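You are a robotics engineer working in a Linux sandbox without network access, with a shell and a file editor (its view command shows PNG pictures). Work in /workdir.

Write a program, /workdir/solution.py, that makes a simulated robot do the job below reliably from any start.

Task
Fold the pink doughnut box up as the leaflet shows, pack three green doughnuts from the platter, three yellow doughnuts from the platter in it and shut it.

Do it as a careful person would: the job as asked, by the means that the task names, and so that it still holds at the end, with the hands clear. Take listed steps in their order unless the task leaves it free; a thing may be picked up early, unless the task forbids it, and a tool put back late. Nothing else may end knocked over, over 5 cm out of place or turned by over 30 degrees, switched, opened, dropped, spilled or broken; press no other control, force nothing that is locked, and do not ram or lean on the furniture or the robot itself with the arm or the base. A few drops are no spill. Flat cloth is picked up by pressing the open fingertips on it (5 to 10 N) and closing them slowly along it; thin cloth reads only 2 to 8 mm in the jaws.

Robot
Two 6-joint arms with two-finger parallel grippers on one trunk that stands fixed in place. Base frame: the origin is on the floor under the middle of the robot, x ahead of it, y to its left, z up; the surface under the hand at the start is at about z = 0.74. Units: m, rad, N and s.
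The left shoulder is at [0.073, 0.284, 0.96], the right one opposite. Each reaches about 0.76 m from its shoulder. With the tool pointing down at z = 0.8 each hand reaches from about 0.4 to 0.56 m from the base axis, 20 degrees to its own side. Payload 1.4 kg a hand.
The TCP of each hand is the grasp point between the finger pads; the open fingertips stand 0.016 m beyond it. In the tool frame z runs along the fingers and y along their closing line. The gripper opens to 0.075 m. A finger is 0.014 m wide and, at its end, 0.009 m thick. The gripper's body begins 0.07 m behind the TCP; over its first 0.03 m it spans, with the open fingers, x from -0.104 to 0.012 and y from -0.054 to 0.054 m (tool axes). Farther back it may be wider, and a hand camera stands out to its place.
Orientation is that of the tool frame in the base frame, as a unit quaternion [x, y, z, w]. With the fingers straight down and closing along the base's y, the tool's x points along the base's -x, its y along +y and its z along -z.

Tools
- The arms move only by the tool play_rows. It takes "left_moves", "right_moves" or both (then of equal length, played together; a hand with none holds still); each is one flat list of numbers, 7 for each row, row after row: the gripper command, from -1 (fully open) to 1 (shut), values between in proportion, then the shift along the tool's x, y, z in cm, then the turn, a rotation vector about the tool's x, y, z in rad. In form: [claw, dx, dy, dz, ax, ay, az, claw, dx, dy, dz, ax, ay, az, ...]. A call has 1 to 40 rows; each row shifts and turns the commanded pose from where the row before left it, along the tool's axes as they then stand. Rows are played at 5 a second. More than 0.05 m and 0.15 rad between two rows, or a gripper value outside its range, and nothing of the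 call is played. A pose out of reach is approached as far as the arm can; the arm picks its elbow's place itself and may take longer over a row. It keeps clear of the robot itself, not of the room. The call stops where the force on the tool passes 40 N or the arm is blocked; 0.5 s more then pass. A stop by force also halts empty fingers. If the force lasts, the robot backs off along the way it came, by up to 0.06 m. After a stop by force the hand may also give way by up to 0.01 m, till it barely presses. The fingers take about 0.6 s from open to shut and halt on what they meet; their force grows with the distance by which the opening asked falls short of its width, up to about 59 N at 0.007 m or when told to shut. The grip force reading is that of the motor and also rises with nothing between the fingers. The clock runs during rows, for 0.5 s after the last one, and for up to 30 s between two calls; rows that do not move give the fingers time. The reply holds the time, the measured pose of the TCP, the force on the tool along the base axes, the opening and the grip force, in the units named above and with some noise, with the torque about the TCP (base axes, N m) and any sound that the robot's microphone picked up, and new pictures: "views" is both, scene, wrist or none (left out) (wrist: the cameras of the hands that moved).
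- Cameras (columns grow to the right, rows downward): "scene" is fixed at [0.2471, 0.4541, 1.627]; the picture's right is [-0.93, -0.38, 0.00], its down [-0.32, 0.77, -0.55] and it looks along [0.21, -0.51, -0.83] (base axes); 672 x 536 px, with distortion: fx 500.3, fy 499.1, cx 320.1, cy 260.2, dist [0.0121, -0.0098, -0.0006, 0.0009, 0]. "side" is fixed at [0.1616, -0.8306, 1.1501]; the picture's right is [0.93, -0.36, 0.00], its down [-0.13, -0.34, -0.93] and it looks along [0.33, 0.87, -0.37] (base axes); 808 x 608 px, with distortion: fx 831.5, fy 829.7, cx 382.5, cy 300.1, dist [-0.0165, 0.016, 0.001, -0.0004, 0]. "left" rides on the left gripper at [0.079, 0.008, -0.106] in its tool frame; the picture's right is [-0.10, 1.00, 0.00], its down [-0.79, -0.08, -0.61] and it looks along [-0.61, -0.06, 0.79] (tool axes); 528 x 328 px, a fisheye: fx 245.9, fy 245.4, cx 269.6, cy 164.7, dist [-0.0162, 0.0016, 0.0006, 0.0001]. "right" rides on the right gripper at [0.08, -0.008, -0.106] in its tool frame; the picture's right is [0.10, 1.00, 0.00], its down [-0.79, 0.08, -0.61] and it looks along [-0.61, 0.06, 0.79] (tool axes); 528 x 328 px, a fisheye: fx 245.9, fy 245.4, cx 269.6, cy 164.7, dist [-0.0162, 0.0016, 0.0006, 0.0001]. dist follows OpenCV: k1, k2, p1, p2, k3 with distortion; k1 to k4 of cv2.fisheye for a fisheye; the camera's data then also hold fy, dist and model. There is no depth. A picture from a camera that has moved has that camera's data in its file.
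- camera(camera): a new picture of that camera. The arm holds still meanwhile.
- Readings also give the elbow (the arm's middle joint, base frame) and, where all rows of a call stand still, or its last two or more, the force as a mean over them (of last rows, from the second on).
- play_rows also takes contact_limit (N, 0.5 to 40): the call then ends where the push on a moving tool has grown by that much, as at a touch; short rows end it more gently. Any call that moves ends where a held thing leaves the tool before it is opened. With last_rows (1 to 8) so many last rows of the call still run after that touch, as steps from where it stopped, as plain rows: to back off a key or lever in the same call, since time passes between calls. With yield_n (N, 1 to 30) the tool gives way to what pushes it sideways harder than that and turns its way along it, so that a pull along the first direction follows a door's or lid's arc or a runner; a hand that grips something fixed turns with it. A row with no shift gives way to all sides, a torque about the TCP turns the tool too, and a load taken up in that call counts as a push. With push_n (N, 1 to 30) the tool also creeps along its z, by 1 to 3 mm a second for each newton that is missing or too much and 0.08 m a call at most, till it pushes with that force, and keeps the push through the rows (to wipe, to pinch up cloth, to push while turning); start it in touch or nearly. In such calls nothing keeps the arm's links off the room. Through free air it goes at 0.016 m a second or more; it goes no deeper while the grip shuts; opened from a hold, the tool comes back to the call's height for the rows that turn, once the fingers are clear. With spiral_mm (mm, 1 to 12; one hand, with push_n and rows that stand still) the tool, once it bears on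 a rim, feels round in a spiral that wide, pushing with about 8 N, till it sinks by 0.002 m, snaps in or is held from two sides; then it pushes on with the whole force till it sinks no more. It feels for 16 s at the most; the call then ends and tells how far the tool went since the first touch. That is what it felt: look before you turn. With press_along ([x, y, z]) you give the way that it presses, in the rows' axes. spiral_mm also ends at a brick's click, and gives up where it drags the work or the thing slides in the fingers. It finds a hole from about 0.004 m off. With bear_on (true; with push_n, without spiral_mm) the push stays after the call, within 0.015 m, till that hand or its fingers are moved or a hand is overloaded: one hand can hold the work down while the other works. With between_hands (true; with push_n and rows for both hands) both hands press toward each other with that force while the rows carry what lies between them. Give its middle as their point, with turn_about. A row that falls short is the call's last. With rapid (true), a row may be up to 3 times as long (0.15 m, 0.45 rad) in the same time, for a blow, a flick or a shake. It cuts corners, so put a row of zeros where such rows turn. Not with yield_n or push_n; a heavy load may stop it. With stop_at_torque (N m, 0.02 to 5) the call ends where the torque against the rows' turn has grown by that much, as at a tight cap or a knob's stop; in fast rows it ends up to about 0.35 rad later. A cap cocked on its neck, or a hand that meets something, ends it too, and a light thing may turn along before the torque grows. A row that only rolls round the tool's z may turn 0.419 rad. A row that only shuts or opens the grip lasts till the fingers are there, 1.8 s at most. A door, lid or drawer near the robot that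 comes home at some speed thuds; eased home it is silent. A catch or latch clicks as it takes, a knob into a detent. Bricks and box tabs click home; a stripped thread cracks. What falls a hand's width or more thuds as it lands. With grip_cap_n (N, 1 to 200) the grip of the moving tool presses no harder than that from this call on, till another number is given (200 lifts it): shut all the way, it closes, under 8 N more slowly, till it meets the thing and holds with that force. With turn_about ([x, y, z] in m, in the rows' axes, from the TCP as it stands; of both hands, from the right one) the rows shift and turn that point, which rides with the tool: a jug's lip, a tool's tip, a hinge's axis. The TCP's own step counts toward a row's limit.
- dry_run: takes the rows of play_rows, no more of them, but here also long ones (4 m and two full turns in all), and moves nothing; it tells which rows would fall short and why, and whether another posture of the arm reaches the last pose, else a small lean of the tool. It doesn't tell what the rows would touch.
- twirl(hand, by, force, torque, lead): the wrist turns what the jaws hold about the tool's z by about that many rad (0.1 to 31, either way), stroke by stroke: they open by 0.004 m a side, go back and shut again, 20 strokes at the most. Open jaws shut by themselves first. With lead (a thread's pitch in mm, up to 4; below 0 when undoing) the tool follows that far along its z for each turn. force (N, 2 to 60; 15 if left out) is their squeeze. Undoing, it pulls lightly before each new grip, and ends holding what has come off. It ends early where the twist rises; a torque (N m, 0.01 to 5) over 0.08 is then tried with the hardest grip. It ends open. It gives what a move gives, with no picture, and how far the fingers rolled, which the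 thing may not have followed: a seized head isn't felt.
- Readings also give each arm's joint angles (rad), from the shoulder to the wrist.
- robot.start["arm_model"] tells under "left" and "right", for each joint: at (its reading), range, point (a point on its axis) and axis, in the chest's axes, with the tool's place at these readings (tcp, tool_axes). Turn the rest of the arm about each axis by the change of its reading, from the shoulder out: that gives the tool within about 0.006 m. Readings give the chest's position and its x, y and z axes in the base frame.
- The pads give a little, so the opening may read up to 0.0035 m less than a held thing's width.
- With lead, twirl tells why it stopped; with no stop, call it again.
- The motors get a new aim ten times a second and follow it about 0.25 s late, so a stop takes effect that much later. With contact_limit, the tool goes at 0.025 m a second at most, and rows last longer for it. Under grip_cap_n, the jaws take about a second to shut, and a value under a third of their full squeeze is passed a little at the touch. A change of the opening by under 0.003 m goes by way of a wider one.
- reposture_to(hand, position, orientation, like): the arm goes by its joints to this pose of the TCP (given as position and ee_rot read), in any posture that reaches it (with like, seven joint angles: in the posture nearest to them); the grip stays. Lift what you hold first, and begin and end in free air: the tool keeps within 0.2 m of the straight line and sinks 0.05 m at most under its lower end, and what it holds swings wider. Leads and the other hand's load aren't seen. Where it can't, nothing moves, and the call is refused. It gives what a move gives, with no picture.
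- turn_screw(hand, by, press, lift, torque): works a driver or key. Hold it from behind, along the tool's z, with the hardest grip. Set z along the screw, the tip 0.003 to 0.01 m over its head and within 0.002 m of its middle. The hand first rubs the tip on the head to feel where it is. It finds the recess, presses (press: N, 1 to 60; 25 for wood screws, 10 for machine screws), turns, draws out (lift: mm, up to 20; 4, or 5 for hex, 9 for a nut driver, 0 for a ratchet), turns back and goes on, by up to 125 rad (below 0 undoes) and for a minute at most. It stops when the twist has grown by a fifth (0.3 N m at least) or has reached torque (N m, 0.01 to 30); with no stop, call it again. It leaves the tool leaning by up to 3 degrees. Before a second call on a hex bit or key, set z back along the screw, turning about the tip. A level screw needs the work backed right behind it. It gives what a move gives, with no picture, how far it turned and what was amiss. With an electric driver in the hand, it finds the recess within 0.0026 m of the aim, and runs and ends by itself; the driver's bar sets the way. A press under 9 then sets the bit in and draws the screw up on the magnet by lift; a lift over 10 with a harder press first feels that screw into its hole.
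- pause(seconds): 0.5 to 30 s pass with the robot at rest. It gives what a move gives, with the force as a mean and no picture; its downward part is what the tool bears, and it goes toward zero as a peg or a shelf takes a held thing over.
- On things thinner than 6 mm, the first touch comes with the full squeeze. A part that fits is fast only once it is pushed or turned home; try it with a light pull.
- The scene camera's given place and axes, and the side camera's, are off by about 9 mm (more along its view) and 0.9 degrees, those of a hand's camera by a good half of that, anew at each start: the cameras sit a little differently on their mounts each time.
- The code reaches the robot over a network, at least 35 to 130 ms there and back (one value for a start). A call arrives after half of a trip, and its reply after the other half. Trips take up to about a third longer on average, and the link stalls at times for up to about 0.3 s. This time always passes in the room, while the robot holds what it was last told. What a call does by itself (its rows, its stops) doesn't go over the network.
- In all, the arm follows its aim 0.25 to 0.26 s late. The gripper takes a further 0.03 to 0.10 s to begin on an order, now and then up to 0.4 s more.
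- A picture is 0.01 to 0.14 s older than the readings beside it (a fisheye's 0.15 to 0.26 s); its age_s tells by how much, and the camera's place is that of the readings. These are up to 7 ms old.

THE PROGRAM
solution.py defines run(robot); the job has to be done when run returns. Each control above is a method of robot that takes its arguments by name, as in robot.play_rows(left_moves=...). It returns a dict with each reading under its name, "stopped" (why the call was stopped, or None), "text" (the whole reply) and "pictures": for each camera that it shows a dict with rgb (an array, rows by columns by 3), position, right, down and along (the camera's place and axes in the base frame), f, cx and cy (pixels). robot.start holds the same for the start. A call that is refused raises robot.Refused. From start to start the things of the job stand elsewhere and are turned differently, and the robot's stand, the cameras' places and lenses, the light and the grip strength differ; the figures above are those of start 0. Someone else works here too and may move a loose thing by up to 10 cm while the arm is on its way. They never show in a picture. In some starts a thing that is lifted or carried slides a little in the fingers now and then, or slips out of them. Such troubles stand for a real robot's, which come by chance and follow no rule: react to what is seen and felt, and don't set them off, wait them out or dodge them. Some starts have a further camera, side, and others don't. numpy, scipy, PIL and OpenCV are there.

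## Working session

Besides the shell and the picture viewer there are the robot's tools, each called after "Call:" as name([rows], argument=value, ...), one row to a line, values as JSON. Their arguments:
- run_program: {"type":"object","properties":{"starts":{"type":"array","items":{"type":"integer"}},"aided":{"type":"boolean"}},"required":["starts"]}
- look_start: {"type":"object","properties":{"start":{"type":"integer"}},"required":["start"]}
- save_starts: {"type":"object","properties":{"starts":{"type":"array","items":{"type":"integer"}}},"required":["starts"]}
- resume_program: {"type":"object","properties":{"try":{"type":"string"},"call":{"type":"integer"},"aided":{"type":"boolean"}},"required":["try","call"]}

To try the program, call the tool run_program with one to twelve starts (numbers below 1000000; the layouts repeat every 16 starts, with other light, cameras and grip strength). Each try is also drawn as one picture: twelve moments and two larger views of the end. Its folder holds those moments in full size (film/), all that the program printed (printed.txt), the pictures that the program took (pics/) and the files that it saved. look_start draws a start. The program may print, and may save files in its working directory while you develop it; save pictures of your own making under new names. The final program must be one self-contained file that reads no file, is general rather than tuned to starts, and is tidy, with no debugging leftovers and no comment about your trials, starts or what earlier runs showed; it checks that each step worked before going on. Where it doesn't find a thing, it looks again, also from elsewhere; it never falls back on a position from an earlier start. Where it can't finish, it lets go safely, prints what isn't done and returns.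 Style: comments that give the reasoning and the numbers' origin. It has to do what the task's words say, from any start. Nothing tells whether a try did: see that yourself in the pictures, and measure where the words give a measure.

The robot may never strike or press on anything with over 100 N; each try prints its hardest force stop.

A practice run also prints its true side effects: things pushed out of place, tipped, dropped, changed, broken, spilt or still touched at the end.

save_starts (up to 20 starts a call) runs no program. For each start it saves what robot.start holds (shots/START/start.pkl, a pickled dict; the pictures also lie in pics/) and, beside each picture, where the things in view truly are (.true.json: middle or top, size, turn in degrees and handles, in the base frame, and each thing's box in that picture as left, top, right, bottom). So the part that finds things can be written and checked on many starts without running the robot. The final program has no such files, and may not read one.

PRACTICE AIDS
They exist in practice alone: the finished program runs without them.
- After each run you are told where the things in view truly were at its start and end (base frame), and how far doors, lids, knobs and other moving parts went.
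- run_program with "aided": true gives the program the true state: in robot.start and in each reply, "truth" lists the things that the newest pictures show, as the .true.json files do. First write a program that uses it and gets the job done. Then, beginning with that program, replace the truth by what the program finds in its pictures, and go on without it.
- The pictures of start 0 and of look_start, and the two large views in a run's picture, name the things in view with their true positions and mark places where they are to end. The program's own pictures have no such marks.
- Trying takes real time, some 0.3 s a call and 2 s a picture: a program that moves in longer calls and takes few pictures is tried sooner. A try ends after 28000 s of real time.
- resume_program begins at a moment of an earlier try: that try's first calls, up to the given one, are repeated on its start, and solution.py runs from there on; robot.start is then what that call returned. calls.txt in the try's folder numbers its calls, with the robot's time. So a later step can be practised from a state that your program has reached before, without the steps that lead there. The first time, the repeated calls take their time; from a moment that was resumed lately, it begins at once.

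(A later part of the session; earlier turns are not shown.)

Call:
run_program(starts=[160,176,175,191,161,162,163,165,166,171], aided=true)

```text
start 160: the program ran to its end; ended at 1215 s after 288 calls; force stops 0; side effects: none; picture: runs/087_start160/film.png
truly, at the start (base frame, m): pink doughnut box middle [0.498, 0.026, 0.741], turned -1.0 degrees; green doughnut middle [0.426, -0.252, 0.755], turned 73.0 degrees; pink doughnut box inside top [0.498, 0.027, 0.743], turned -1.0 degrees; green doughnut middle [0.478, -0.349, 0.755], turned -74.0 degrees; green doughnut middle [0.576, -0.296, 0.755], turned -3.0 degrees; yellow doughnut middle [0.553, -0.371, 0.755], turned 68.0 degrees; yellow doughnut middle [0.501, -0.274, 0.755], turned -145.0 degrees; yellow doughnut middle [0.404, -0.326, 0.755], turned 144.0 degrees; pink doughnut box left side middle [0.364, 0.027, 0.741], turned to 0.0 degrees (shut 90.0, open 0.0); pink doughnut box left front ear middle [0.363, -0.08, 0.741], turned to -0.0 degrees (shut 90.0, open 0.0); pink doughnut box left back ear middle [0.365, 0.133, 0.741], turned to 0.0 degrees (shut 90.0, open 0.0); pink doughnut box front wall middle [0.497, -0.081, 0.741], turned to -0.0 degrees (shut 90.0, open 0.0); pink doughnut box wall top middle [0.496, -0.108, 0.741], turned to -0.0 degrees (shut 90.0, open 0.0); pink doughnut box inner wall middle [0.496, -0.136, 0.741], turned to -0.0 degrees (shut 90.0, open 0.0); pink doughnut box left lid wing middle [0.377, 0.237, 0.741], turned to 0.0 degrees (shut 90.0, open 0.0); pink doughnut box back wall middle [0.499, 0.132, 0.741], turned to -0.0 degrees (shut 90.0, open 0.0)
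truly, at the end (base frame, m): pink doughnut box middle [0.414, 0.08, 0.741], turned 2.0 degrees; green doughnut middle [0.476, 0.128, 0.754], turned 89.0 degrees; pink doughnut box inside top [0.414, 0.081, 0.743], turned 2.0 degrees; green doughnut middle [0.35, 0.043, 0.754], turned 46.0 degrees; green doughnut middle [0.407, 0.114, 0.754], turned 164.0 degrees; yellow doughnut middle [0.344, 0.113, 0.754], turned 97.0 degrees; yellow doughnut middle [0.479, 0.055, 0.754], turned -25.0 degrees; yellow doughnut middle [0.415, 0.051, 0.754], turned 173.0 degrees; platter middle [0.491, -0.311, 0.746], turned -106.0 degrees; pink doughnut box left front ear middle [0.336, -0.001, 0.766], turned to 89.6 degrees (shut 90.0, open 0.0); pink doughnut box left back ear middle [0.329, 0.155, 0.766], turned to 89.4 degrees (shut 90.0, open 0.0); purple t-shirt middle [0.475, -0.623, 0.77]; washing basket middle [0.47, -0.615, 0.762], turned -90.0 degrees; pink doughnut box wall top middle [0.416, 0.001, 0.791], turned to 81.1 degrees (shut 90.0, open 0.0); pink doughnut box front wall middle [0.416, -0.002, 0.766], turned to 89.5 degrees (shut 90.0, open 0.0); pink doughnut box back wall middle [0.411, 0.162, 0.766], turned to 87.6 degrees (shut 90.0, open 0.0)
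truly, parts that move: pink doughnut box left side turns from 90 (shut) to 0 (open) degrees: 0 at the start, 0 to 150.1 on the way, 89.5 at the end; pink doughnut box left front ear turns from 90 (shut) to 0 (open) degrees: -0 at the start, -36.3 to 145.1 on the way, 89.6 at the end; pink doughnut box left back ear turns from 90 (shut) to 0 (open) degrees: 0 at the start, -36.7 to 144.7 on the way, 89.4 at the end; pink doughnut box front wall turns from 90 (shut) to 0 (open) degrees: -0 at the start, -0 to 90.8 on the way, 89.5 at the end; pink doughnut box wall top turns from 90 (shut) to 0 (open) degrees: -0 at the start, -0 to 98.5 on the way, 81.1 at the end; pink doughnut box inner wall turns from 90 (shut) to 0 (open) degrees: -0 at the start, -0 to 109.6 on the way, 98 at the end; pink doughnut box left lid wing turns from 90 (shut) to 0 (open) degrees: 0 at the start, 0 to 148.9 on the way, 87.9 at the end; pink doughnut box back wall turns from 90 (shut) to 0 (open) degrees: -0 at the start, -1.6 to 90.5 on the way, 87.6 at the end
ALL DONE

start 176: the program ran to its end; ended at 346 s after 63 calls; force stops 0; side effects: box on the floor; picture: runs/087_start176/film.png
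truly, at the start (base frame, m): pink doughnut box middle [0.498, 0.026, 0.741], turned -1.0 degrees; green doughnut middle [0.426, -0.252, 0.755], turned 73.0 degrees; pink doughnut box inside top [0.498, 0.027, 0.743], turned -1.0 degrees; green doughnut middle [0.478, -0.349, 0.755], turned -74.0 degrees; green doughnut middle [0.576, -0.296, 0.755], turned -3.0 degrees; yellow doughnut middle [0.553, -0.371, 0.755], turned 68.0 degrees; yellow doughnut middle [0.501, -0.274, 0.755], turned -145.0 degrees; yellow doughnut middle [0.404, -0.326, 0.755], turned 144.0 degrees; pink doughnut box left front ear middle [0.363, -0.08, 0.741], turned to -0.0 degrees (shut 90.0, open 0.0); pink doughnut box left side middle [0.364, 0.027, 0.741], turned to 0.0 degrees (shut 90.0, open 0.0); pink doughnut box left back ear middle [0.365, 0.133, 0.741], turned to 0.0 degrees (shut 90.0, open 0.0); pink doughnut box front wall middle [0.497, -0.081, 0.741], turned to -0.0 degrees (shut 90.0, open 0.0); pink doughnut box wall top middle [0.496, -0.108, 0.741], turned to -0.0 degrees (shut 90.0, open 0.0); pink doughnut box inner wall middle [0.496, -0.136, 0.741], turned to -0.0 degrees (shut 90.0, open 0.0); pink doughnut box back wall middle [0.499, 0.132, 0.741], turned to -0.0 degrees (shut 90.0, open 0.0); pink doughnut box left lid wing middle [0.377, 0.237, 0.741], turned to 0.0 degrees (shut 90.0, open 0.0)
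truly, at the end (base frame, m): pink doughnut box middle [0.327, 0.434, 0.002], turned 162.0 degrees; green doughnut middle [0.426, -0.252, 0.755], turned 73.0 degrees; pink doughnut box inside top [0.327, 0.432, 0.003], turned 162.0 degrees; green doughnut middle [0.478, -0.349, 0.755], turned -74.0 degrees; green doughnut middle [0.576, -0.296, 0.755], turned -3.0 degrees; yellow doughnut middle [0.553, -0.371, 0.755], turned 68.0 degrees; yellow doughnut middle [0.501, -0.274, 0.755], turned -145.0 degrees; yellow doughnut middle [0.404, -0.326, 0.755], turned 144.0 degrees; platter middle [0.49, -0.311, 0.746], turned -107.0 degrees; purple t-shirt middle [0.475, -0.623, 0.77]; washing basket middle [0.47, -0.615, 0.762], turned -90.0 degrees
truly, parts that move: pink doughnut box left front ear turns from 90 (shut) to 0 (open) degrees: -0 at the start, -35.3 to 62.1 on the way, 62.1 at the end; pink doughnut box left side turns from 90 (shut) to 0 (open) degrees: 0 at the start, 0 to 150 on the way, 91.6 at the end; pink doughnut box left back ear turns from 90 (shut) to 0 (open) degrees: 0 at the start, -35.7 to 0.2 on the way, -16.2 at the end; pink doughnut box front wall turns from 90 (shut) to 0 (open) degrees: -0 at the start, -0 to 0.6 on the way, 0.3 at the end; pink doughnut box wall top turns from 90 (shut) to 0 (open) degrees: -0 at the start, -0.1 to 0.1 on the way, -0.1 at the end; pink doughnut box inner wall turns from 90 (shut) to 0 (open) degrees: -0 at the start, -0 to 0.1 on the way, 0.1 at the end; pink doughnut box back wall turns from 90 (shut) to 0 (open) degrees: -0 at the start, -0.1 to 0.1 on the way, -0.1 at the end; pink doughnut box left lid wing turns from 90 (shut) to 0 (open) degrees: 0 at the start, 0 to 0.1 on the way, 0.1 at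 the end
FAILED 2 Failed('the box could not be made out')

start 175: the program ran to its end; ended at 1267 s after 315 calls; force stops 1, the hardest at 40 N; side effects: none; picture: runs/087_start175/film.png
truly, at the start (base frame, m): pink doughnut box middle [0.499, 0.125, 0.741], turned -4.0 degrees; green doughnut middle [0.407, -0.294, 0.755], turned 163.0 degrees; pink doughnut box inside top [0.5, 0.127, 0.743], turned -4.0 degrees; green doughnut middle [0.452, -0.144, 0.755], turned 88.0 degrees; green doughnut middle [0.504, -0.241, 0.755], turned 16.0 degrees; yellow doughnut middle [0.482, -0.316, 0.755], turned -125.0 degrees; yellow doughnut middle [0.43, -0.219, 0.755], turned -55.0 degrees; yellow doughnut middle [0.527, -0.166, 0.755], turned 158.0 degrees; pink doughnut box left front ear middle [0.359, 0.027, 0.741], turned to -0.0 degrees (shut 90.0, open 0.0); pink doughnut box left side middle [0.366, 0.135, 0.741], turned to 0.0 degrees (shut 90.0, open 0.0); pink doughnut box left back ear middle [0.374, 0.24, 0.741], turned to 0.0 degrees (shut 90.0, open 0.0); pink doughnut box front wall middle [0.492, 0.019, 0.741], turned to -0.0 degrees (shut 90.0, open 0.0); pink doughnut box wall top middle [0.49, -0.009, 0.741], turned to -0.0 degrees (shut 90.0, open 0.0); pink doughnut box inner wall middle [0.488, -0.036, 0.741], turned to -0.0 degrees (shut 90.0, open 0.0); purple t-shirt middle [0.475, -0.573, 0.77]; washing basket middle [0.47, -0.565, 0.762], turned -90.0 degrees
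truly, at the end (base frame, m): pink doughnut box middle [0.416, 0.089, 0.741], turned 0.0 degrees; green doughnut middle [0.342, 0.121, 0.754], turned -43.0 degrees; pink doughnut box inside top [0.415, 0.09, 0.743], turned 0.0 degrees; green doughnut middle [0.348, 0.056, 0.754], turned -167.0 degrees; green doughnut middle [0.402, 0.046, 0.754], turned -170.0 degrees; yellow doughnut middle [0.481, 0.121, 0.754], turned 164.0 degrees; yellow doughnut middle [0.478, 0.066, 0.754], turned -96.0 degrees; yellow doughnut middle [0.414, 0.127, 0.754], turned 34.0 degrees; platter middle [0.466, -0.228, 0.746], turned -16.0 degrees; purple t-shirt middle [0.475, -0.573, 0.77]; washing basket middle [0.47, -0.565, 0.762], turned -90.0 degrees; pink doughnut box left back ear middle [0.333, 0.166, 0.766], turned to 89.8 degrees (shut 90.0, open 0.0); pink doughnut box back wall middle [0.415, 0.17, 0.766], turned to 90.3 degrees (shut 90.0, open 0.0); pink doughnut box left front ear middle [0.336, 0.01, 0.766], turned to 89.6 degrees (shut 90.0, open 0.0); pink doughnut box wall top middle [0.416, 0.01, 0.791], turned to 81.2 degrees (shut 90.0, open 0.0); pink doughnut box right back ear middle [0.497, 0.167, 0.766], turned to 89.8 degrees (shut 90.0, open 0.0)
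truly, parts that move: pink doughnut box left front ear turns from 90 (shut) to 0 (open) degrees: -0 at the start, -32.2 to 143 on the way, 89.6 at the end; pink doughnut box left side turns from 90 (shut) to 0 (open) degrees: 0 at the start, 0 to 149.2 on the way, 89.4 at the end; pink doughnut box left back ear turns from 90 (shut) to 0 (open) degrees: 0 at the start, -32.7 to 144.9 on the way, 89.8 at the end; pink doughnut box front wall turns from 90 (shut) to 0 (open) degrees: -0 at the start, -0 to 91.3 on the way, 89.5 at the end; pink doughnut box wall top turns from 90 (shut) to 0 (open) degrees: -0 at the start, -0 to 97.6 on the way, 81.2 at the end; pink doughnut box inner wall turns from 90 (shut) to 0 (open) degrees: -0 at the start, -0 to 109.2 on the way, 97.9 at the end; pink doughnut box left lid wing turns from 90 (shut) to 0 (open) degrees: 0 at the start, 0 to 143.9 on the way, 87.9 at the end; pink doughnut box lid turns from 90 (shut) to 0 (open) degrees: 0 at the start, -0.1 to 92 on the way, 92 at the end
ALL DONE

start 191: the program ran to its end; ended at 1300 s after 316 calls; force stops 1, the hardest at 40 N; side effects: none; picture: runs/087_start191/film.png
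truly, at the start (base frame, m): pink doughnut box middle [0.499, 0.125, 0.741], turned -4.0 degrees; green doughnut middle [0.407, -0.294, 0.755], turned 163.0 degrees; pink doughnut box inside top [0.5, 0.127, 0.743], turned -4.0 degrees; green doughnut middle [0.452, -0.144, 0.755], turned 88.0 degrees; green doughnut middle [0.504, -0.241, 0.755], turned 16.0 degrees; yellow doughnut middle [0.482, -0.316, 0.755], turned -125.0 degrees; yellow doughnut middle [0.43, -0.219, 0.755], turned -55.0 degrees; yellow doughnut middle [0.527, -0.166, 0.755], turned 158.0 degrees; pink doughnut box left front ear middle [0.359, 0.027, 0.741], turned to -0.0 degrees (shut 90.0, open 0.0); purple t-shirt middle [0.475, -0.573, 0.77]; pink doughnut box left side middle [0.366, 0.135, 0.741], turned to 0.0 degrees (shut 90.0, open 0.0); washing basket middle [0.47, -0.565, 0.762], turned -90.0 degrees; pink doughnut box front wall middle [0.492, 0.019, 0.741], turned to -0.0 degrees (shut 90.0, open 0.0); pink doughnut box wall top middle [0.49, -0.009, 0.741], turned to -0.0 degrees (shut 90.0, open 0.0); pink doughnut box inner wall middle [0.488, -0.036, 0.741], turned to -0.0 degrees (shut 90.0, open 0.0); pink doughnut box left back ear middle [0.374, 0.24, 0.741], turned to 0.0 degrees (shut 90.0, open 0.0)
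truly, at the end (base frame, m): pink doughnut box middle [0.403, 0.1, 0.741], turned -1.0 degrees; green doughnut middle [0.341, 0.133, 0.754], turned 91.0 degrees; pink doughnut box inside top [0.403, 0.101, 0.743], turned -1.0 degrees; green doughnut middle [0.336, 0.07, 0.754], turned -168.0 degrees; green doughnut middle [0.4, 0.074, 0.754], turned 119.0 degrees; yellow doughnut middle [0.469, 0.132, 0.754], turned 161.0 degrees; yellow doughnut middle [0.463, 0.073, 0.754], turned -97.0 degrees; yellow doughnut middle [0.411, 0.144, 0.754], turned -33.0 degrees; platter middle [0.463, -0.235, 0.746], turned -16.0 degrees; pink doughnut box left back ear middle [0.322, 0.179, 0.766], turned to 89.7 degrees (shut 90.0, open 0.0); purple t-shirt middle [0.475, -0.573, 0.77]; washing basket middle [0.47, -0.565, 0.762], turned -90.0 degrees; pink doughnut box back wall middle [0.404, 0.181, 0.766], turned to 90.1 degrees (shut 90.0, open 0.0); pink doughnut box right back ear middle [0.485, 0.177, 0.766], turned to 89.7 degrees (shut 90.0, open 0.0); pink doughnut box left lid wing middle [0.297, 0.104, 0.768], turned to 87.9 degrees (shut 90.0, open 0.0); pink doughnut box left side middle [0.293, 0.101, 0.766], turned to 89.5 degrees (shut 90.0, open 0.0)
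truly, parts that move: pink doughnut box left front ear turns from 90 (shut) to 0 (open) degrees: -0 at the start, -33.3 to 143.3 on the way, 89.6 at the end; pink doughnut box left side turns from 90 (shut) to 0 (open) degrees: 0 at the start, 0 to 149.4 on the way, 89.5 at the end; pink doughnut box front wall turns from 90 (shut) to 0 (open) degrees: -0 at the start, -0 to 90.7 on the way, 89.4 at the end; pink doughnut box wall top turns from 90 (shut) to 0 (open) degrees: -0 at the start, -0 to 98.4 on the way, 83.2 at the end; pink doughnut box inner wall turns from 90 (shut) to 0 (open) degrees: -0 at the start, -0 to 109.1 on the way, 95.9 at the end; pink doughnut box left back ear turns from 90 (shut) to 0 (open) degrees: 0 at the start, -33.8 to 145 on the way, 89.7 at the end; pink doughnut box left lid wing turns from 90 (shut) to 0 (open) degrees: 0 at the start, 0 to 144.2 on the way, 87.9 at the end; pink doughnut box lid turns from 90 (shut) to 0 (open) degrees: 0 at the start, -0.6 to 92.2 on the way, 92.2 at the end
ALL DONE

start 161: the program ran to its end; ended at 1164 s after 282 calls; force stops 0; side effects: none; picture: runs/087_start161/film.png
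truly, at the start (base frame, m): pink doughnut box middle [0.381, 0.263, 0.741], turned -7.0 degrees; green doughnut middle [0.353, -0.08, 0.755], turned -164.0 degrees; pink doughnut box inside top [0.381, 0.265, 0.743], turned -7.0 degrees; green doughnut middle [0.428, 0.001, 0.755], turned 125.0 degrees; green doughnut middle [0.508, -0.074, 0.755], turned -88.0 degrees; yellow doughnut middle [0.35, -0.002, 0.755], turned -93.0 degrees; yellow doughnut middle [0.506, 0.004, 0.755], turned -17.0 degrees; yellow doughnut middle [0.43, -0.077, 0.755], turned 54.0 degrees; purple t-shirt middle [0.375, -0.423, 0.77]; washing basket middle [0.37, -0.415, 0.762], turned -90.0 degrees; pink doughnut box left side middle [0.249, 0.28, 0.741], turned to 0.0 degrees (shut 90.0, open 0.0); pink doughnut box front wall middle [0.368, 0.157, 0.741], turned to -0.0 degrees (shut 90.0, open 0.0); pink doughnut box left front ear middle [0.235, 0.173, 0.741], turned to -0.0 degrees (shut 90.0, open 0.0); pink doughnut box wall top middle [0.364, 0.13, 0.741], turned to -0.0 degrees (shut 90.0, open 0.0); pink doughnut box inner wall middle [0.36, 0.103, 0.741], turned to -0.0 degrees (shut 90.0, open 0.0); pink doughnut box back wall middle [0.395, 0.368, 0.741], turned to -0.0 degrees (shut 90.0, open 0.0)
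truly, at the end (base frame, m): pink doughnut box middle [0.381, 0.15, 0.741], turned 3.0 degrees; green doughnut middle [0.319, 0.183, 0.754], turned -13.0 degrees; pink doughnut box inside top [0.381, 0.152, 0.743], turned 3.0 degrees; green doughnut middle [0.439, 0.122, 0.754], turned 78.0 degrees; green doughnut middle [0.382, 0.127, 0.754], turned -163.0 degrees; yellow doughnut middle [0.444, 0.193, 0.754], turned 135.0 degrees; yellow doughnut middle [0.316, 0.115, 0.754], turned -123.0 degrees; yellow doughnut middle [0.376, 0.185, 0.754], turned 179.0 degrees; purple t-shirt middle [0.375, -0.423, 0.77]; washing basket middle [0.37, -0.415, 0.762], turned -90.0 degrees; pink doughnut box left back ear middle [0.296, 0.225, 0.766], turned to 89.6 degrees (shut 90.0, open 0.0); pink doughnut box back wall middle [0.377, 0.232, 0.766], turned to 90.0 degrees (shut 90.0, open 0.0); pink doughnut box right back ear middle [0.459, 0.232, 0.766], turned to 89.6 degrees (shut 90.0, open 0.0); pink doughnut box left lid wing middle [0.276, 0.148, 0.768], turned to 87.9 degrees (shut 90.0, open 0.0); pink doughnut box lid middle [0.381, 0.155, 0.787], turned to 92.3 degrees (shut 90.0, open 0.0); pink doughnut box left side middle [0.272, 0.145, 0.766], turned to 89.5 degrees (shut 90.0, open 0.0)
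truly, parts that move: pink doughnut box left side turns from 90 (shut) to 0 (open) degrees: 0 at the start, 0 to 149.3 on the way, 89.5 at the end; pink doughnut box front wall turns from 90 (shut) to 0 (open) degrees: -0 at the start, -0 to 91.5 on the way, 89.5 at the end; pink doughnut box left front ear turns from 90 (shut) to 0 (open) degrees: -0 at the start, -33.1 to 138.3 on the way, 89.6 at the end; pink doughnut box wall top turns from 90 (shut) to 0 (open) degrees: -0 at the start, -0 to 97.4 on the way, 82 at the end; pink doughnut box inner wall turns from 90 (shut) to 0 (open) degrees: -0 at the start, -0 to 108.9 on the way, 97.1 at the end; pink doughnut box back wall turns from 90 (shut) to 0 (open) degrees: -0 at the start, -1.4 to 90.5 on the way, 90 at the end; pink doughnut box left back ear turns from 90 (shut) to 0 (open) degrees: 0 at the start, -33.6 to 143.1 on the way, 89.6 at the end; pink doughnut box left lid wing turns from 90 (shut) to 0 (open) degrees: 0 at the start, 0 to 144.1 on the way, 87.9 at the end
ALL DONE

start 162: the program ran to its end; ended at 1133 s after 263 calls; force stops 0; side effects: none; picture: runs/087_start162/film.png
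truly, at the start (base frame, m): pink doughnut box middle [0.403, 0.178, 0.741], turned -12.0 degrees; green doughnut middle [0.382, -0.198, 0.755], turned -28.0 degrees; pink doughnut box inside top [0.403, 0.18, 0.743], turned -12.0 degrees; green doughnut middle [0.276, -0.167, 0.755], turned 119.0 degrees; green doughnut middle [0.413, -0.092, 0.755], turned 43.0 degrees; yellow doughnut middle [0.45, -0.161, 0.755], turned 114.0 degrees; yellow doughnut middle [0.313, -0.236, 0.755], turned -170.0 degrees; yellow doughnut middle [0.344, -0.13, 0.755], turned -99.0 degrees; platter middle [0.363, -0.164, 0.746], turned -61.0 degrees; pink doughnut box left front ear middle [0.25, 0.1, 0.741], turned to -0.0 degrees (shut 90.0, open 0.0); pink doughnut box inner wall middle [0.37, 0.02, 0.741], turned to -0.0 degrees (shut 90.0, open 0.0); pink doughnut box wall top middle [0.376, 0.047, 0.741], turned to -0.0 degrees (shut 90.0, open 0.0); pink doughnut box front wall middle [0.381, 0.074, 0.741], turned to -0.0 degrees (shut 90.0, open 0.0); pink doughnut box left side middle [0.272, 0.205, 0.741], turned to 0.0 degrees (shut 90.0, open 0.0); pink doughnut box right front ear middle [0.512, 0.046, 0.741], turned to -0.0 degrees (shut 90.0, open 0.0); pink doughnut box left back ear middle [0.294, 0.309, 0.741], turned to 0.0 degrees (shut 90.0, open 0.0)
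truly, at the end (base frame, m): pink doughnut box middle [0.377, 0.13, 0.741], turned -1.0 degrees; green doughnut middle [0.439, 0.171, 0.754], turned 179.0 degrees; pink doughnut box inside top [0.377, 0.131, 0.743], turned -1.0 degrees; green doughnut middle [0.444, 0.103, 0.754], turned 45.0 degrees; green doughnut middle [0.314, 0.101, 0.754], turned 90.0 degrees; yellow doughnut middle [0.317, 0.166, 0.754], turned 115.0 degrees; yellow doughnut middle [0.376, 0.171, 0.754], turned -173.0 degrees; yellow doughnut middle [0.375, 0.102, 0.754], turned -154.0 degrees; purple t-shirt middle [0.375, -0.523, 0.77]; washing basket middle [0.37, -0.515, 0.762], turned -90.0 degrees; platter middle [0.368, -0.159, 0.746], turned -60.0 degrees; pink doughnut box left back ear middle [0.297, 0.21, 0.766], turned to 89.9 degrees (shut 90.0, open 0.0); pink doughnut box back wall middle [0.379, 0.211, 0.766], turned to 90.4 degrees (shut 90.0, open 0.0); pink doughnut box right back ear middle [0.461, 0.206, 0.766], turned to 89.9 degrees (shut 90.0, open 0.0); pink doughnut box left lid wing middle [0.272, 0.134, 0.768], turned to 87.9 degrees (shut 90.0, open 0.0); pink doughnut box lid middle [0.377, 0.134, 0.787], turned to 92.0 degrees (shut 90.0, open 0.0)
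truly, parts that move: pink doughnut box left front ear turns from 90 (shut) to 0 (open) degrees: -0 at the start, -31.1 to 143.7 on the way, 89.6 at the end; pink doughnut box inner wall turns from 90 (shut) to 0 (open) degrees: -0 at the start, -0 to 109.1 on the way, 95.8 at the end; pink doughnut box wall top turns from 90 (shut) to 0 (open) degrees: -0 at the start, -0 to 97.8 on the way, 83.3 at the end; pink doughnut box front wall turns from 90 (shut) to 0 (open) degrees: -0 at the start, -0 to 90.8 on the way, 89.4 at the end; pink doughnut box left side turns from 90 (shut) to 0 (open) degrees: 0 at the start, 0 to 148.9 on the way, 88.8 at the end; pink doughnut box right front ear turns from 90 (shut) to 0 (open) degrees: -0 at the start, -33.5 to 139.9 on the way, 89.6 at the end; pink doughnut box left back ear turns from 90 (shut) to 0 (open) degrees: 0 at the start, -31.6 to 144.9 on the way, 89.9 at the end; pink doughnut box left lid wing turns from 90 (shut) to 0 (open) degrees: 0 at the start, 0 to 144.1 on the way, 87.9 at the end
ALL DONE

start 163: the program ran to its end; ended at 1156 s after 279 calls; force stops 1, the hardest at 40 N; side effects: none; picture: runs/087_start163/film.png
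truly, at the start (base frame, m): pink doughnut box middle [0.355, 0.124, 0.741], turned -8.0 degrees; green doughnut middle [0.46, -0.286, 0.755], turned -77.0 degrees; pink doughnut box inside top [0.356, 0.126, 0.743], turned -8.0 degrees; green doughnut middle [0.464, -0.13, 0.755], turned -1.0 degrees; green doughnut middle [0.384, -0.206, 0.755], turned -148.0 degrees; yellow doughnut middle [0.462, -0.208, 0.755], turned 141.0 degrees; yellow doughnut middle [0.382, -0.284, 0.755], turned -6.0 degrees; yellow doughnut middle [0.386, -0.128, 0.755], turned 70.0 degrees; pink doughnut box front wall middle [0.341, 0.018, 0.741], turned to -0.0 degrees (shut 90.0, open 0.0); pink doughnut box wall top middle [0.338, -0.009, 0.741], turned to -0.0 degrees (shut 90.0, open 0.0); pink doughnut box left side middle [0.223, 0.141, 0.741], turned to 0.0 degrees (shut 90.0, open 0.0); pink doughnut box inner wall middle [0.334, -0.036, 0.741], turned to -0.0 degrees (shut 90.0, open 0.0); pink doughnut box left front ear middle [0.209, 0.035, 0.741], turned to -0.0 degrees (shut 90.0, open 0.0); platter middle [0.423, -0.207, 0.746], turned 179.0 degrees; pink doughnut box back wall middle [0.369, 0.229, 0.741], turned to -0.0 degrees (shut 90.0, open 0.0); pink doughnut box right side middle [0.488, 0.106, 0.741], turned to 0.0 degrees (shut 90.0, open 0.0)
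truly, at the end (base frame, m): pink doughnut box middle [0.382, 0.154, 0.741], turned 1.0 degrees; green doughnut middle [0.444, 0.19, 0.754], turned 107.0 degrees; pink doughnut box inside top [0.382, 0.156, 0.743], turned 1.0 degrees; green doughnut middle [0.453, 0.132, 0.754], turned -63.0 degrees; green doughnut middle [0.383, 0.188, 0.754], turned -88.0 degrees; yellow doughnut middle [0.325, 0.185, 0.754], turned 140.0 degrees; yellow doughnut middle [0.315, 0.117, 0.754], turned 175.0 degrees; yellow doughnut middle [0.384, 0.125, 0.754], turned 101.0 degrees; platter middle [0.424, -0.207, 0.746], turned 179.0 degrees; purple t-shirt middle [0.325, -0.573, 0.77]; washing basket middle [0.32, -0.565, 0.762], turned -90.0 degrees; pink doughnut box left back ear middle [0.298, 0.23, 0.766], turned to 89.6 degrees (shut 90.0, open 0.0); pink doughnut box back wall middle [0.38, 0.236, 0.766], turned to 90.0 degrees (shut 90.0, open 0.0); pink doughnut box left lid wing middle [0.277, 0.154, 0.769], turned to 87.9 degrees (shut 90.0, open 0.0); pink doughnut box left side middle [0.273, 0.151, 0.766], turned to 89.5 degrees (shut 90.0, open 0.0); pink doughnut box lid middle [0.382, 0.159, 0.788], turned to 92.3 degrees (shut 90.0, open 0.0)
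truly, parts that move: pink doughnut box front wall turns from 90 (shut) to 0 (open) degrees: -0 at the start, -0 to 90.9 on the way, 89.5 at the end; pink doughnut box wall top turns from 90 (shut) to 0 (open) degrees: -0 at the start, -0 to 97.6 on the way, 80.7 at the end; pink doughnut box left side turns from 90 (shut) to 0 (open) degrees: 0 at the start, 0 to 149.2 on the way, 89.5 at the end; pink doughnut box inner wall turns from 90 (shut) to 0 (open) degrees: -0 at the start, -0 to 110.2 on the way, 98.4 at the end; pink doughnut box left front ear turns from 90 (shut) to 0 (open) degrees: -0 at the start, -32.5 to 143 on the way, 89.6 at the end; pink doughnut box back wall turns from 90 (shut) to 0 (open) degrees: -0 at the start, -1.6 to 90.5 on the way, 90 at the end; pink doughnut box right side turns from 90 (shut) to 0 (open) degrees: 0 at the start, 0 to 151 on the way, 88.7 at the end; pink doughnut box left lid wing turns from 90 (shut) to 0 (open) degrees: 0 at the start, 0 to 144.7 on the way, 87.9 at the end
ALL DONE

start 165: the program ran to its end; ended at 1237 s after 320 calls; force stops 2, the hardest at 40 N; side effects: none; picture: runs/087_start165/film.png
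truly, at the start (base frame, m): pink doughnut box middle [0.394, 0.25, 0.741], turned -16.0 degrees; green doughnut middle [0.322, -0.103, 0.755], turned -179.0 degrees; pink doughnut box inside top [0.395, 0.252, 0.743], turned -16.0 degrees; green doughnut middle [0.429, -0.077, 0.755], turned -32.0 degrees; green doughnut middle [0.347, -0.21, 0.755], turned -108.0 degrees; yellow doughnut middle [0.388, -0.143, 0.755], turned 110.0 degrees; yellow doughnut middle [0.281, -0.169, 0.755], turned -37.0 degrees; yellow doughnut middle [0.363, -0.036, 0.755], turned 39.0 degrees; platter middle [0.355, -0.123, 0.746], turned 148.0 degrees; pink doughnut box wall top middle [0.357, 0.121, 0.741], turned to -0.0 degrees (shut 90.0, open 0.0); pink doughnut box front wall middle [0.365, 0.148, 0.741], turned to -0.0 degrees (shut 90.0, open 0.0); pink doughnut box left front ear middle [0.236, 0.184, 0.741], turned to -0.0 degrees (shut 90.0, open 0.0); pink doughnut box inner wall middle [0.349, 0.095, 0.741], turned to -0.0 degrees (shut 90.0, open 0.0); pink doughnut box left side middle [0.266, 0.287, 0.741], turned to 0.0 degrees (shut 90.0, open 0.0); pink doughnut box right front ear middle [0.493, 0.11, 0.741], turned to -0.0 degrees (shut 90.0, open 0.0); pink doughnut box right side middle [0.523, 0.213, 0.741], turned to 0.0 degrees (shut 90.0, open 0.0)
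truly, at the end (base frame, m): pink doughnut box middle [0.389, 0.136, 0.741], turned -3.0 degrees; green doughnut middle [0.448, 0.163, 0.754], turned -79.0 degrees; pink doughnut box inside top [0.389, 0.138, 0.743], turned -3.0 degrees; green doughnut middle [0.322, 0.103, 0.754], turned -106.0 degrees; green doughnut middle [0.386, 0.173, 0.754], turned -108.0 degrees; yellow doughnut middle [0.323, 0.167, 0.754], turned 88.0 degrees; yellow doughnut middle [0.444, 0.102, 0.754], turned -118.0 degrees; yellow doughnut middle [0.382, 0.118, 0.754], turned 0.0 degrees; purple t-shirt middle [0.375, -0.523, 0.77]; washing basket middle [0.37, -0.515, 0.762], turned -90.0 degrees; platter middle [0.354, -0.126, 0.746], turned 148.0 degrees; pink doughnut box left back ear middle [0.311, 0.218, 0.766], turned to 89.6 degrees (shut 90.0, open 0.0); pink doughnut box back wall middle [0.393, 0.218, 0.766], turned to 89.8 degrees (shut 90.0, open 0.0); pink doughnut box left lid wing middle [0.284, 0.144, 0.768], turned to 87.9 degrees (shut 90.0, open 0.0); pink doughnut box right back ear middle [0.475, 0.21, 0.766], turned to 89.6 degrees (shut 90.0, open 0.0); pink doughnut box left side middle [0.28, 0.141, 0.766], turned to 89.5 degrees (shut 90.0, open 0.0)
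truly, parts that move: pink doughnut box wall top turns from 90 (shut) to 0 (open) degrees: -0 at the start, -0 to 97.4 on the way, 81.9 at the end; pink doughnut box front wall turns from 90 (shut) to 0 (open) degrees: -0 at the start, -0 to 90.7 on the way, 89.5 at the end; pink doughnut box left front ear turns from 90 (shut) to 0 (open) degrees: -0 at the start, -31.6 to 145.9 on the way, 89.6 at the end; pink doughnut box inner wall turns from 90 (shut) to 0 (open) degrees: -0 at the start, -0 to 107.7 on the way, 97.2 at the end; pink doughnut box left side turns from 90 (shut) to 0 (open) degrees: 0 at the start, 0 to 149 on the way, 89.5 at the end; pink doughnut box right front ear turns from 90 (shut) to 0 (open) degrees: -0 at the start, -41.7 to 137.2 on the way, 89.6 at the end; pink doughnut box right side turns from 90 (shut) to 0 (open) degrees: 0 at the start, 0 to 151.5 on the way, 88.8 at the end; pink doughnut box left back ear turns from 90 (shut) to 0 (open) degrees: 0 at the start, -32.1 to 145.2 on the way, 89.6 at the end
ALL DONE

start 166: the program ran to its end; ended at 1290 s after 305 calls; force stops 1, the hardest at 40 N; side effects: none; picture: runs/087_start166/film.png
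truly, at the start (base frame, m): pink doughnut box middle [0.41, 0.333, 0.741], turned 7.0 degrees; green doughnut middle [0.388, -0.13, 0.755], turned -53.0 degrees; pink doughnut box inside top [0.41, 0.335, 0.743], turned 7.0 degrees; green doughnut middle [0.305, -0.057, 0.755], turned 94.0 degrees; green doughnut middle [0.46, -0.046, 0.755], turned 18.0 degrees; yellow doughnut middle [0.383, -0.052, 0.755], turned -124.0 degrees; yellow doughnut middle [0.31, -0.135, 0.755], turned 165.0 degrees; yellow doughnut middle [0.466, -0.124, 0.755], turned 89.0 degrees; pink doughnut box left front ear middle [0.291, 0.21, 0.741], turned to -0.0 degrees (shut 90.0, open 0.0); pink doughnut box front wall middle [0.424, 0.228, 0.741], turned to -0.0 degrees (shut 90.0, open 0.0); pink doughnut box wall top middle [0.427, 0.2, 0.741], turned to -0.0 degrees (shut 90.0, open 0.0); pink doughnut box left side middle [0.278, 0.316, 0.741], turned to 0.0 degrees (shut 90.0, open 0.0); pink doughnut box inner wall middle [0.431, 0.173, 0.741], turned to -0.0 degrees (shut 90.0, open 0.0); platter middle [0.385, -0.091, 0.746], turned -86.0 degrees; pink doughnut box left back ear middle [0.265, 0.421, 0.741], turned to 0.0 degrees (shut 90.0, open 0.0); pink doughnut box back wall middle [0.397, 0.439, 0.741], turned to -0.0 degrees (shut 90.0, open 0.0)
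truly, at the end (base frame, m): pink doughnut box middle [0.394, 0.132, 0.741], turned 1.0 degrees; green doughnut middle [0.455, 0.167, 0.754], turned 104.0 degrees; pink doughnut box inside top [0.394, 0.134, 0.743], turned 1.0 degrees; green doughnut middle [0.335, 0.168, 0.754], turned 168.0 degrees; green doughnut middle [0.399, 0.182, 0.754], turned 64.0 degrees; yellow doughnut middle [0.453, 0.101, 0.754], turned -153.0 degrees; yellow doughnut middle [0.329, 0.1, 0.754], turned -122.0 degrees; yellow doughnut middle [0.391, 0.106, 0.754], turned -180.0 degrees; purple t-shirt middle [0.375, -0.473, 0.77]; washing basket middle [0.37, -0.465, 0.762], turned -90.0 degrees; pink doughnut box left back ear middle [0.312, 0.21, 0.766], turned to 89.8 degrees (shut 90.0, open 0.0); pink doughnut box back wall middle [0.394, 0.214, 0.766], turned to 90.3 degrees (shut 90.0, open 0.0); platter middle [0.386, -0.091, 0.746], turned -86.0 degrees; pink doughnut box right back ear middle [0.475, 0.211, 0.766], turned to 89.8 degrees (shut 90.0, open 0.0); pink doughnut box left lid wing middle [0.289, 0.134, 0.768], turned to 87.9 degrees (shut 90.0, open 0.0); pink doughnut box lid middle [0.394, 0.137, 0.787], turned to 92.1 degrees (shut 90.0, open 0.0)
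truly, parts that move: pink doughnut box left front ear turns from 90 (shut) to 0 (open) degrees: -0 at the start, -27.8 to 143.4 on the way, 89.6 at the end; pink doughnut box front wall turns from 90 (shut) to 0 (open) degrees: -0 at the start, -0 to 91.6 on the way, 89.4 at the end; pink doughnut box wall top turns from 90 (shut) to 0 (open) degrees: -0 at the start, -0 to 97.5 on the way, 83.8 at the end; pink doughnut box left side turns from 90 (shut) to 0 (open) degrees: 0 at the start, 0 to 147.6 on the way, 88.9 at the end; pink doughnut box inner wall turns from 90 (shut) to 0 (open) degrees: -0 at the start, -0 to 109.4 on the way, 95.3 at the end; pink doughnut box left back ear turns from 90 (shut) to 0 (open) degrees: 0 at the start, -27.8 to 145.2 on the way, 89.8 at the end; pink doughnut box back wall turns from 90 (shut) to 0 (open) degrees: -0 at the start, -1.5 to 90.5 on the way, 90.3 at the end; pink doughnut box left lid wing turns from 90 (shut) to 0 (open) degrees: 0 at the start, 0 to 146.9 on the way, 87.9 at the end
ALL DONE

start 171: the program ran to its end; ended at 664 s after 212 calls; force stops 0; side effects: none; picture: runs/087_start171/film.png
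truly, at the start (base frame, m): pink doughnut box middle [0.334, 0.189, 0.741], turned 0.0 degrees; green doughnut middle [0.349, -0.064, 0.755], turned 123.0 degrees; pink doughnut box inside top [0.334, 0.191, 0.743], turned 0.0 degrees; green doughnut middle [0.426, -0.142, 0.755], turned -90.0 degrees; green doughnut middle [0.27, -0.142, 0.755], turned -166.0 degrees; yellow doughnut middle [0.271, -0.064, 0.755], turned -95.0 degrees; yellow doughnut middle [0.348, -0.142, 0.755], turned 52.0 degrees; yellow doughnut middle [0.427, -0.064, 0.755], turned -19.0 degrees; platter middle [0.348, -0.103, 0.746], turned 90.0 degrees; pink doughnut box front wall middle [0.334, 0.083, 0.741], turned to -0.0 degrees (shut 90.0, open 0.0); pink doughnut box right side middle [0.468, 0.189, 0.741], turned to 0.0 degrees (shut 90.0, open 0.0); pink doughnut box wall top middle [0.334, 0.055, 0.741], turned to -0.0 degrees (shut 90.0, open 0.0); pink doughnut box back wall middle [0.334, 0.295, 0.741], turned to -0.0 degrees (shut 90.0, open 0.0); pink doughnut box inner wall middle [0.334, 0.028, 0.741], turned to -0.0 degrees (shut 90.0, open 0.0); pink doughnut box right front ear middle [0.467, 0.081, 0.741], turned to -0.0 degrees (shut 90.0, open 0.0); pink doughnut box left side middle [0.2, 0.189, 0.741], turned to 0.0 degrees (shut 90.0, open 0.0)
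truly, at the end (base frame, m): pink doughnut box middle [0.355, 0.27, 0.742], turned -2.0 degrees; green doughnut middle [0.349, -0.064, 0.755], turned 123.0 degrees; pink doughnut box inside top [0.355, 0.271, 0.743], turned -2.0 degrees; green doughnut middle [0.426, -0.142, 0.755], turned -90.0 degrees; green doughnut middle [0.27, -0.142, 0.755], turned -166.0 degrees; yellow doughnut middle [0.271, -0.064, 0.755], turned -95.0 degrees; yellow doughnut middle [0.348, -0.142, 0.755], turned 52.0 degrees; yellow doughnut middle [0.427, -0.064, 0.755], turned -19.0 degrees; pink doughnut box right side middle [0.485, 0.264, 0.753], turned to 28.9 degrees (shut 90.0, open 0.0); box leaflet middle [0.66, 0.187, 0.873], turned -90.0 degrees; pink doughnut box right front ear middle [0.48, 0.157, 0.754], turned to 0.6 degrees (shut 90.0, open 0.0); pink doughnut box right back ear middle [0.489, 0.37, 0.753], turned to 0.2 degrees (shut 90.0, open 0.0); purple t-shirt middle [0.325, -0.473, 0.77]; washing basket middle [0.32, -0.465, 0.762], turned -90.0 degrees; pink doughnut box front wall middle [0.35, 0.163, 0.742], turned to 0.1 degrees (shut 90.0, open 0.0); pink doughnut box back wall middle [0.359, 0.376, 0.742], turned to -0.0 degrees (shut 90.0, open 0.0)
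truly, parts that move: pink doughnut box front wall turns from 90 (shut) to 0 (open) degrees: -0 at the start, -0 to 0.7 on the way, 0.1 at the end; pink doughnut box right side turns from 90 (shut) to 0 (open) degrees: 0 at the start, 0 to 57.9 on the way, 28.9 at the end; pink doughnut box wall top turns from 90 (shut) to 0 (open) degrees: -0 at the start, -0 to -0 on the way, -0 at the end; pink doughnut box back wall turns from 90 (shut) to 0 (open) degrees: -0 at the start, -0.1 to 0.1 on the way, -0 at the end; pink doughnut box inner wall turns from 90 (shut) to 0 (open) degrees: -0 at the start, -0 to -0 on the way, -0 at the end; pink doughnut box right front ear turns from 90 (shut) to 0 (open) degrees: -0 at the start, -0 to 0.6 on the way, 0.6 at the end; pink doughnut box left side turns from 90 (shut) to 0 (open) degrees: 0 at the start, 0 to 149.3 on the way, 87.4 at the end; pink doughnut box left back ear turns from 90 (shut) to 0 (open) degrees: 0 at the start, -33.4 to 0.3 on the way, -15.6 at the end
FAILED 1 Failed('the far side does not stand')
```

```bash
cd /workdir; cut -c1-170 runs/087_start176/log.txt; echo; cut -c1-150 runs/087_start171/log.txt | head -70; grep -h END runs/087_*/log.txt | paste - - - | cut -c1-250
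```

```text
  room 0.159/0.306 0.692/0.692 misfits [0.7 0.6 0.8 0.8 1.2 0.5 0.6 0.8 0.7 0.7 0.3] z0.7399
    nuts 15 6 in true
DONE 0 prepare call 16 t70 cpu19
  16 slide  at[508,70,-56]
  19 slide  at[508,80,-60]
    look 29 1.00 dns=4
  22 pinch ns>17 at[508,79,-58] ns=16
    look 35 0.91 off[6,6,-11]
  29 fold ns>91 at[393,280,-5] ns=88 nbe=-16 nfe=-16
    look 36 0.84 off[8,4,-5]
    look 42 0.91 off[9,1,0] fs12/15 dfs=7
    look 43 0.90 off[11,1,4] dfs=2
  35 pinch fs>18 at[395,274,-8] fs=15
    look 44 1.00 off[7,3,-3]
    look 49 0.87 off[6,2,3]
  43 fold fs>88 at[406,278,9] fs=89 ffe=-17 fbe=-18
DONE 1 fold_sides call 49 t223 cpu48
  TXT 54 heard: thud, thud
    look 54 0.00 off[70,-147,-2812] dnfe=8
    look 55 0.00 off[70,-147,-2812] dnfe=8
    look 56 0.00 off[70,-147,-2812] dnfe=8
    look 57 0.00 off[70,-147,-2812] dnfe=8
    look 58 0.00 off[70,-147,-2812] dnfe=8
  49 twist nfe>85 Failed at[405,279,4]
FAILED 2 turning the front ears in Failed('the box could not be made out') 
END
END
END

  room 0.146/0.146 0.512/0.512 misfits [0.3 1.  1.  0.8 0.9 0.7 0.9 0.7 0.8 0.6 0.2] z0.7406
    nuts 15 5 in true
    nuts 16 6 in true
DONE 0 prepare call 17 t77 cpu21
  17 slide  at[376,193,23]
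  20 slide  at[392,192,31]
    look 30 0.88 dns=4
  23 pinch ns>16 at[387,196,14] ns=17
  30 slide  at[396,194,23]
    look 39 0.87 ns91/88
  33 fold ns>91 at[339,275,-21] ns=88 nbe=-16 nfe=-15
  39 pinch fs>17 at[338,268,-21] fs=17
    50 no card sq44 l[141,-6,60] e[30,-6,22] F[0,-1,10] w0.0 box[1,0,0]
    look 53 0.97 dfs=3
  46 fold fs>15 at[340,269,-23]
    look 60 0.92 dfs=4
  53 pinch fs>21 at[342,263,0] fs=19
    64 no card sq44 l[140,-7,57] e[30,-7,22] F[1,-1,10] w0.1 box[0,-1,-5]
    look 67 0.98 fs15/19 dfs=3
  60 fold fs>15 at[344,263,3]
    look 74 0.91 dfs=4
  67 pinch fs>23 at[338,270,-13] fs=25
    78 no card sq43 l[142,-3,58] e[31,-3,23] F[0,-1,10] w0.2 box[1,2,2]
    look 81 0.96 fs21/25 dfs=3
  74 fold fs>21 at[339,266,-20]
    look 88 0.97 fs23/29 dfs=4
  81 pinch fs>23 at[341,272,-21] fs=29
    92 no card sq43 l[143,-3,57] e[32,-3,24] F[0,-1,9] w0.0 box[3,2,7]
    look 95 0.96 fs26/29 dfs=2
  88 fold fs>26 at[341,270,-28]
    99 no card sq43 l[142,-5,56] e[31,-5,23] F[0,-1,10] w0.1 box[1,1,3]
    look 102 0.96 fs26/29 dfs=2
  95 fold fs>26 at[341,270,-25]
    106 no card sq44 l[141,-3,56] e[31,-3,23] F[1,0,9] w0.0 box[2,1,4]
    look 109 0.96 fs26/29 dfs=2
  102 fold fs>26 at[341,269,-28]
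    113 no card sq44 l[141,-4,56] e[31,-4,24] F[1,-1,9] w0.0 box[1,0,4]
    look 116 0.96 fs25/29 dfs=2
  109 fold fs>25 at[340,270,-27]
    120 no card sq44 l[143,-3,57] e[32,-3,24] F[1,0,9] w0.0 box[1,0,2]
    look 123 0.97 fs25/29 dfs=2
  116 fold fs>25 at[340,270,-26]
    127 no card sq44 l[142,-4,56] e[31,-4,23] F[0,0,9] w0.0 box[1,0,2]
    look 130 0.96 fs26/29 dfs=2
  123 fold fs>26 at[341,270,-29]
    134 no card sq44 l[141,-4,57] e[31,-4,25] F[0,-1,10] w0.2 box[1,1,3]
    look 137 0.98 fs24/29 dfs=3
  130 fold fs>24 at[340,269,-28]
    141 no card sq43 l[142,-3,56] e[31,-3,24] F[1,0,9] w0.0 box[2,1,5]
    look 144 0.97 fs24/29 dfs=3
  137 fold fs>24 at[340,269,-26]
    148 no card sq44 l[140,-3,57] e[30,-3,24] F[0,0,9] w0.1 box[2,1,2]
    look 151 0.96 fs24/29 dfs=3
  144 fold fs>24 at[340,268,-29]
    155 no card sq44 l[141,-3,58] e[31,-3,24] F[0,0,9] w0.0 box[2,0,2]
    look 158 0.96 fs25/29 dfs=2
  151 fold fs>25 at[340,270,-29]
    162 no card sq44 l[142,-3,57] e[32,-3,25] F[0,0,9] w0.0 box[2,1,1]
    look 165 0.96 fs25/29 dfs=3
  158 fold fs>25 at[340,269,-27]
    169 no card sq44 l[142,-4,58] e[31,-4,25] F[0,-1,10] w0.0 box[2,0,2]
    look 172 0.98 fs26/29 dfs=2
  165 fold fs>26 at[340,269,-28]
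    176 no card sq43 l[141,-3,57] e[30,-3,25] F[1,0,9] w0.2 box[1,0,5]
    look 179 0.96 fs26/29 dfs=2
  172 fold fs>26 at[341,269,-28]
    183 no card sq44 l[141,-3,59] e[31,-3,26] F[0,0,10] w0.0 box[2,1,2]
    look 186 0.97 fs26/29 dfs=2
  179 fold fs>26 at[341,270,-27]
    190 no card sq44 l[141,-4,58] e[30,-4,25] F[0,-1,10] w0.1 box[2,1,3]
END bw=87.6 fw=89.5	END bw=87.6 fw=89.5	END bw=87.6 fw=89.5
END bw=90.0 lid=92.3 nw=87.9	END bw=90.0 lid=92.3 nw=87.9	END bw=90.0 lid=92.3 nw=87.9
END bw=90.4 lid=92.0 nw=87.9	END bw=90.4 lid=92.0 nw=87.9	END bw=90.4 lid=92.0 nw=87.9
END bw=90.0 nw=87.9	END bw=90.0 nw=87.9	END bw=90.0 nw=87.9
END bw=89.8 nw=87.9	END bw=89.8 nw=87.9	END bw=89.8 nw=87.9
END bw=90.3 lid=92.1 nw=87.9	END bw=90.3 lid=92.1 nw=87.9	END bw=90.3 lid=92.1 nw=87.9
END bw=-0.0 fw=0.1	END bw=-0.0 fw=0.1	END bw=-0.0 fw=0.1
END bw=90.3	END bw=90.3	END bw=90.3
END	END	END
END bw=90.1 nw=87.9	END bw=90.1 nw=87.9	END bw=90.1 nw=87.9
```

```bash
cd /workdir; sed -n '1,/DONE 3/p' runs/087_start160/log.txt | cut -c1-150;  sed -n '1,/DONE 3/p' runs/086_start128/log.txt | cut -c1-150; sed -n '1,/DONE 3/p' runs/087_start175/log.txt | cut -c1-150
```

```text
  room 0.306/0.306 0.692/0.692 misfits [0.7 0.5 0.8 0.6 0.9 0.5 0.6 0.6 0.9 0.5 0.4] z0.7388
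    nuts 15 6 in true
DONE 0 prepare call 16 t69 cpu19
  16 slide  at[507,71,-59]
    look 26 0.98 dns=4
  19 pinch ns>15 at[507,71,-56] ns=16
    look 32 0.93 off[6,4,-6]
  26 fold ns>91 at[392,280,-2] ns=89 nbe=-17 nfe=-17
    look 33 0.90 off[8,4,2]
    look 39 0.97 off[6,2,-2] dfs=3
  32 pinch fs>10 at[394,276,2] fs=8
    look 40 0.80 off[7,4,-1]
    look 46 0.91 off[6,3,-13] dfs=5
    look 47 0.94 off[10,3,-9] dfs=2
  39 pinch fs>19 at[385,277,-23] fs=18
    look 48 0.87 off[8,5,-9]
    look 51 0.87 off[8,4,0]
  47 carry  at[403,279,4]
    look 52 0.93 off[8,2,-9]
    look 57 0.89 off[7,2,1]
  51 fold fs>90 at[430,281,5] fs=89 ffe=-20 fbe=-20
DONE 1 fold_sides call 57 t241 cpu52
    look 62 0.86 nfe88/85
  57 twist nfe>88 at[422,283,21] nfe=85
    look 63 0.92 off[7,3,3]
    look 66 0.88 off[9,4,1]
  62 carry  at[420,331,5]
    look 67 0.67 off[9,1,-5]
    look 71 0.85 off[9,1,-1] ffe83/80
  66 twist ffe>83 at[422,344,-67] ffe=80 fs=87
DONE 2 fold_front_ears call 71 t322 cpu74
    look 72 0.88 off[8,3,-4]
    look 75 0.89 off[8,1,-7]
  71 carry  at[423,332,-3] fs=90
    look 76 0.84 off[7,2,-7]
    look 79 0.74 fw31/27 ns73/89
  75 tilt  at[439,335,21] fw=27
DONE 3 lift_front call 79 t366 cpu81
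  room 0.294/0.306 0.692/0.692 misfits [0.6 0.7 0.8 0.8 1.2 0.7 0.6 0.7 0.6 0.6 0.3] z0.7389
    nuts 15 6 in true
DONE 0 prepare call 16 t75 cpu25
  16 slide  at[506,68,-66]
  19 slide  at[504,82,-74]
    look 29 0.87 dns=4
  22 pinch ns>16 at[507,82,-68] ns=16
    look 35 0.92 off[6,5,-7]
  29 fold ns>89 at[390,281,-2] ns=88 nfe=-13 nbe=-13
    look 36 0.85 off[8,5,1]
    look 42 0.93 off[11,2,-6] fs3/10 dfs=6
    look 43 0.93 off[11,1,-5]
  35 pinch fs>12 at[392,277,0] fs=10
    look 44 0.90 off[8,2,-10]
    look 50 0.89 off[10,2,0] fs9/16 dfs=7
    look 51 0.93 off[11,2,5] dfs=2
  43 pinch fs>17 at[378,278,-25] fs=16
    look 52 0.87 off[8,4,1]
    look 54 0.91 off[8,3,0]
  51 slide  at[401,283,-30]
  51 carry  at[401,283,-30]
    look 55 0.90 off[9,2,-2]
  TXT 57 stopped in row 4 (left hand): the held thing left the tool; the c
    59 no card sq46 l[116,-3,24] e[5,-3,-14] F[0,1,-3] w0.0 box[-22,1,-15] fs=12
    look 62 0.77 off[8,2,-13] dfs=4
  54 fold fs>12 at[388,284,-61]
    look 64 0.82 off[9,5,-11]
    look 67 0.87 off[9,2,-3]
  62 carry  at[406,280,2]
    look 68 0.77 off[10,0,-5]
    look 74 0.52 off[8,5,2] fs21/18 dfs=5
  67 pinch fs>21 at[395,285,-10] fs=18
    look 75 0.84 off[9,4,-6]
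    look 80 0.86 off[8,3,2]
  74 fold fs>90 at[422,279,7] fs=89 fbe=-20 ffe=-20
DONE 1 fold_sides call 80 t324 cpu66
    look 81 0.77 off[5,4,-5]
    look 85 0.83 off[6,2,3] nfe89/85
  80 twist nfe>89 at[416,279,8] nfe=85 ns=86
    look 86 0.79 off[8,4,5]
    look 89 0.80 off[8,4,0]
  85 carry  at[408,321,5]
    look 90 0.66 off[8,1,-4]
    look 94 0.87 off[10,1,-5]
  89 twist ffe>83 at[412,326,-52] ffe=81
DONE 2 fold_front_ears call 94 t399 cpu81
    look 95 0.77 off[8,3,-7]
    look 98 0.85 off[6,3,-14]
  94 tilt  at[420,335,43] ns=88 fw=21
DONE 3 lift_front call 98 t423 cpu84
  room 0.298/0.298 0.660/0.66 misfits [0.5 0.6 0.7 0.8 1.2 0.4 0.9 0.6 0.7 0.5 0.4] z0.7405
    nuts 15 6 in true
DONE 0 prepare call 16 t72 cpu21
  16 pinch ns>3 at[485,136,-68]
    look 30 0.97 ns12/15 dns=4
  23 pinch ns>12 at[483,137,-68] ns=15
  TXT 34 stopped in row 7 (left hand): the force on the tool passed its li
    34 pinch l[-127,20,6] e[0,0,0] F[0,0,0] w66.5 box[-2,2,-6]
  30 pinch ns>15 at[481,136,-73]
  37 fold ns>89 at[395,277,-7] ns=88 nbe=-15 nfe=-15
    look 51 0.93 fs7/17 dfs=6
  44 pinch fs>17 at[391,273,-13] fs=17
  52 fold fs>88 at[422,280,6] fs=89 fbe=-20 ffe=-20
DONE 1 fold_sides call 58 t236 cpu51
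    look 63 0.87 nfe87/83
  58 twist nfe>87 at[412,284,59] nfe=83 ns=86
  63 carry  at[412,323,11]
  67 twist ffe>82 at[410,328,-53] ffe=80 fs=84
DONE 2 fold_front_ears call 72 t314 cpu70
  72 tilt  at[420,329,-38] ns=88 fw=28
DONE 3 lift_front call 76 t341 cpu75
```

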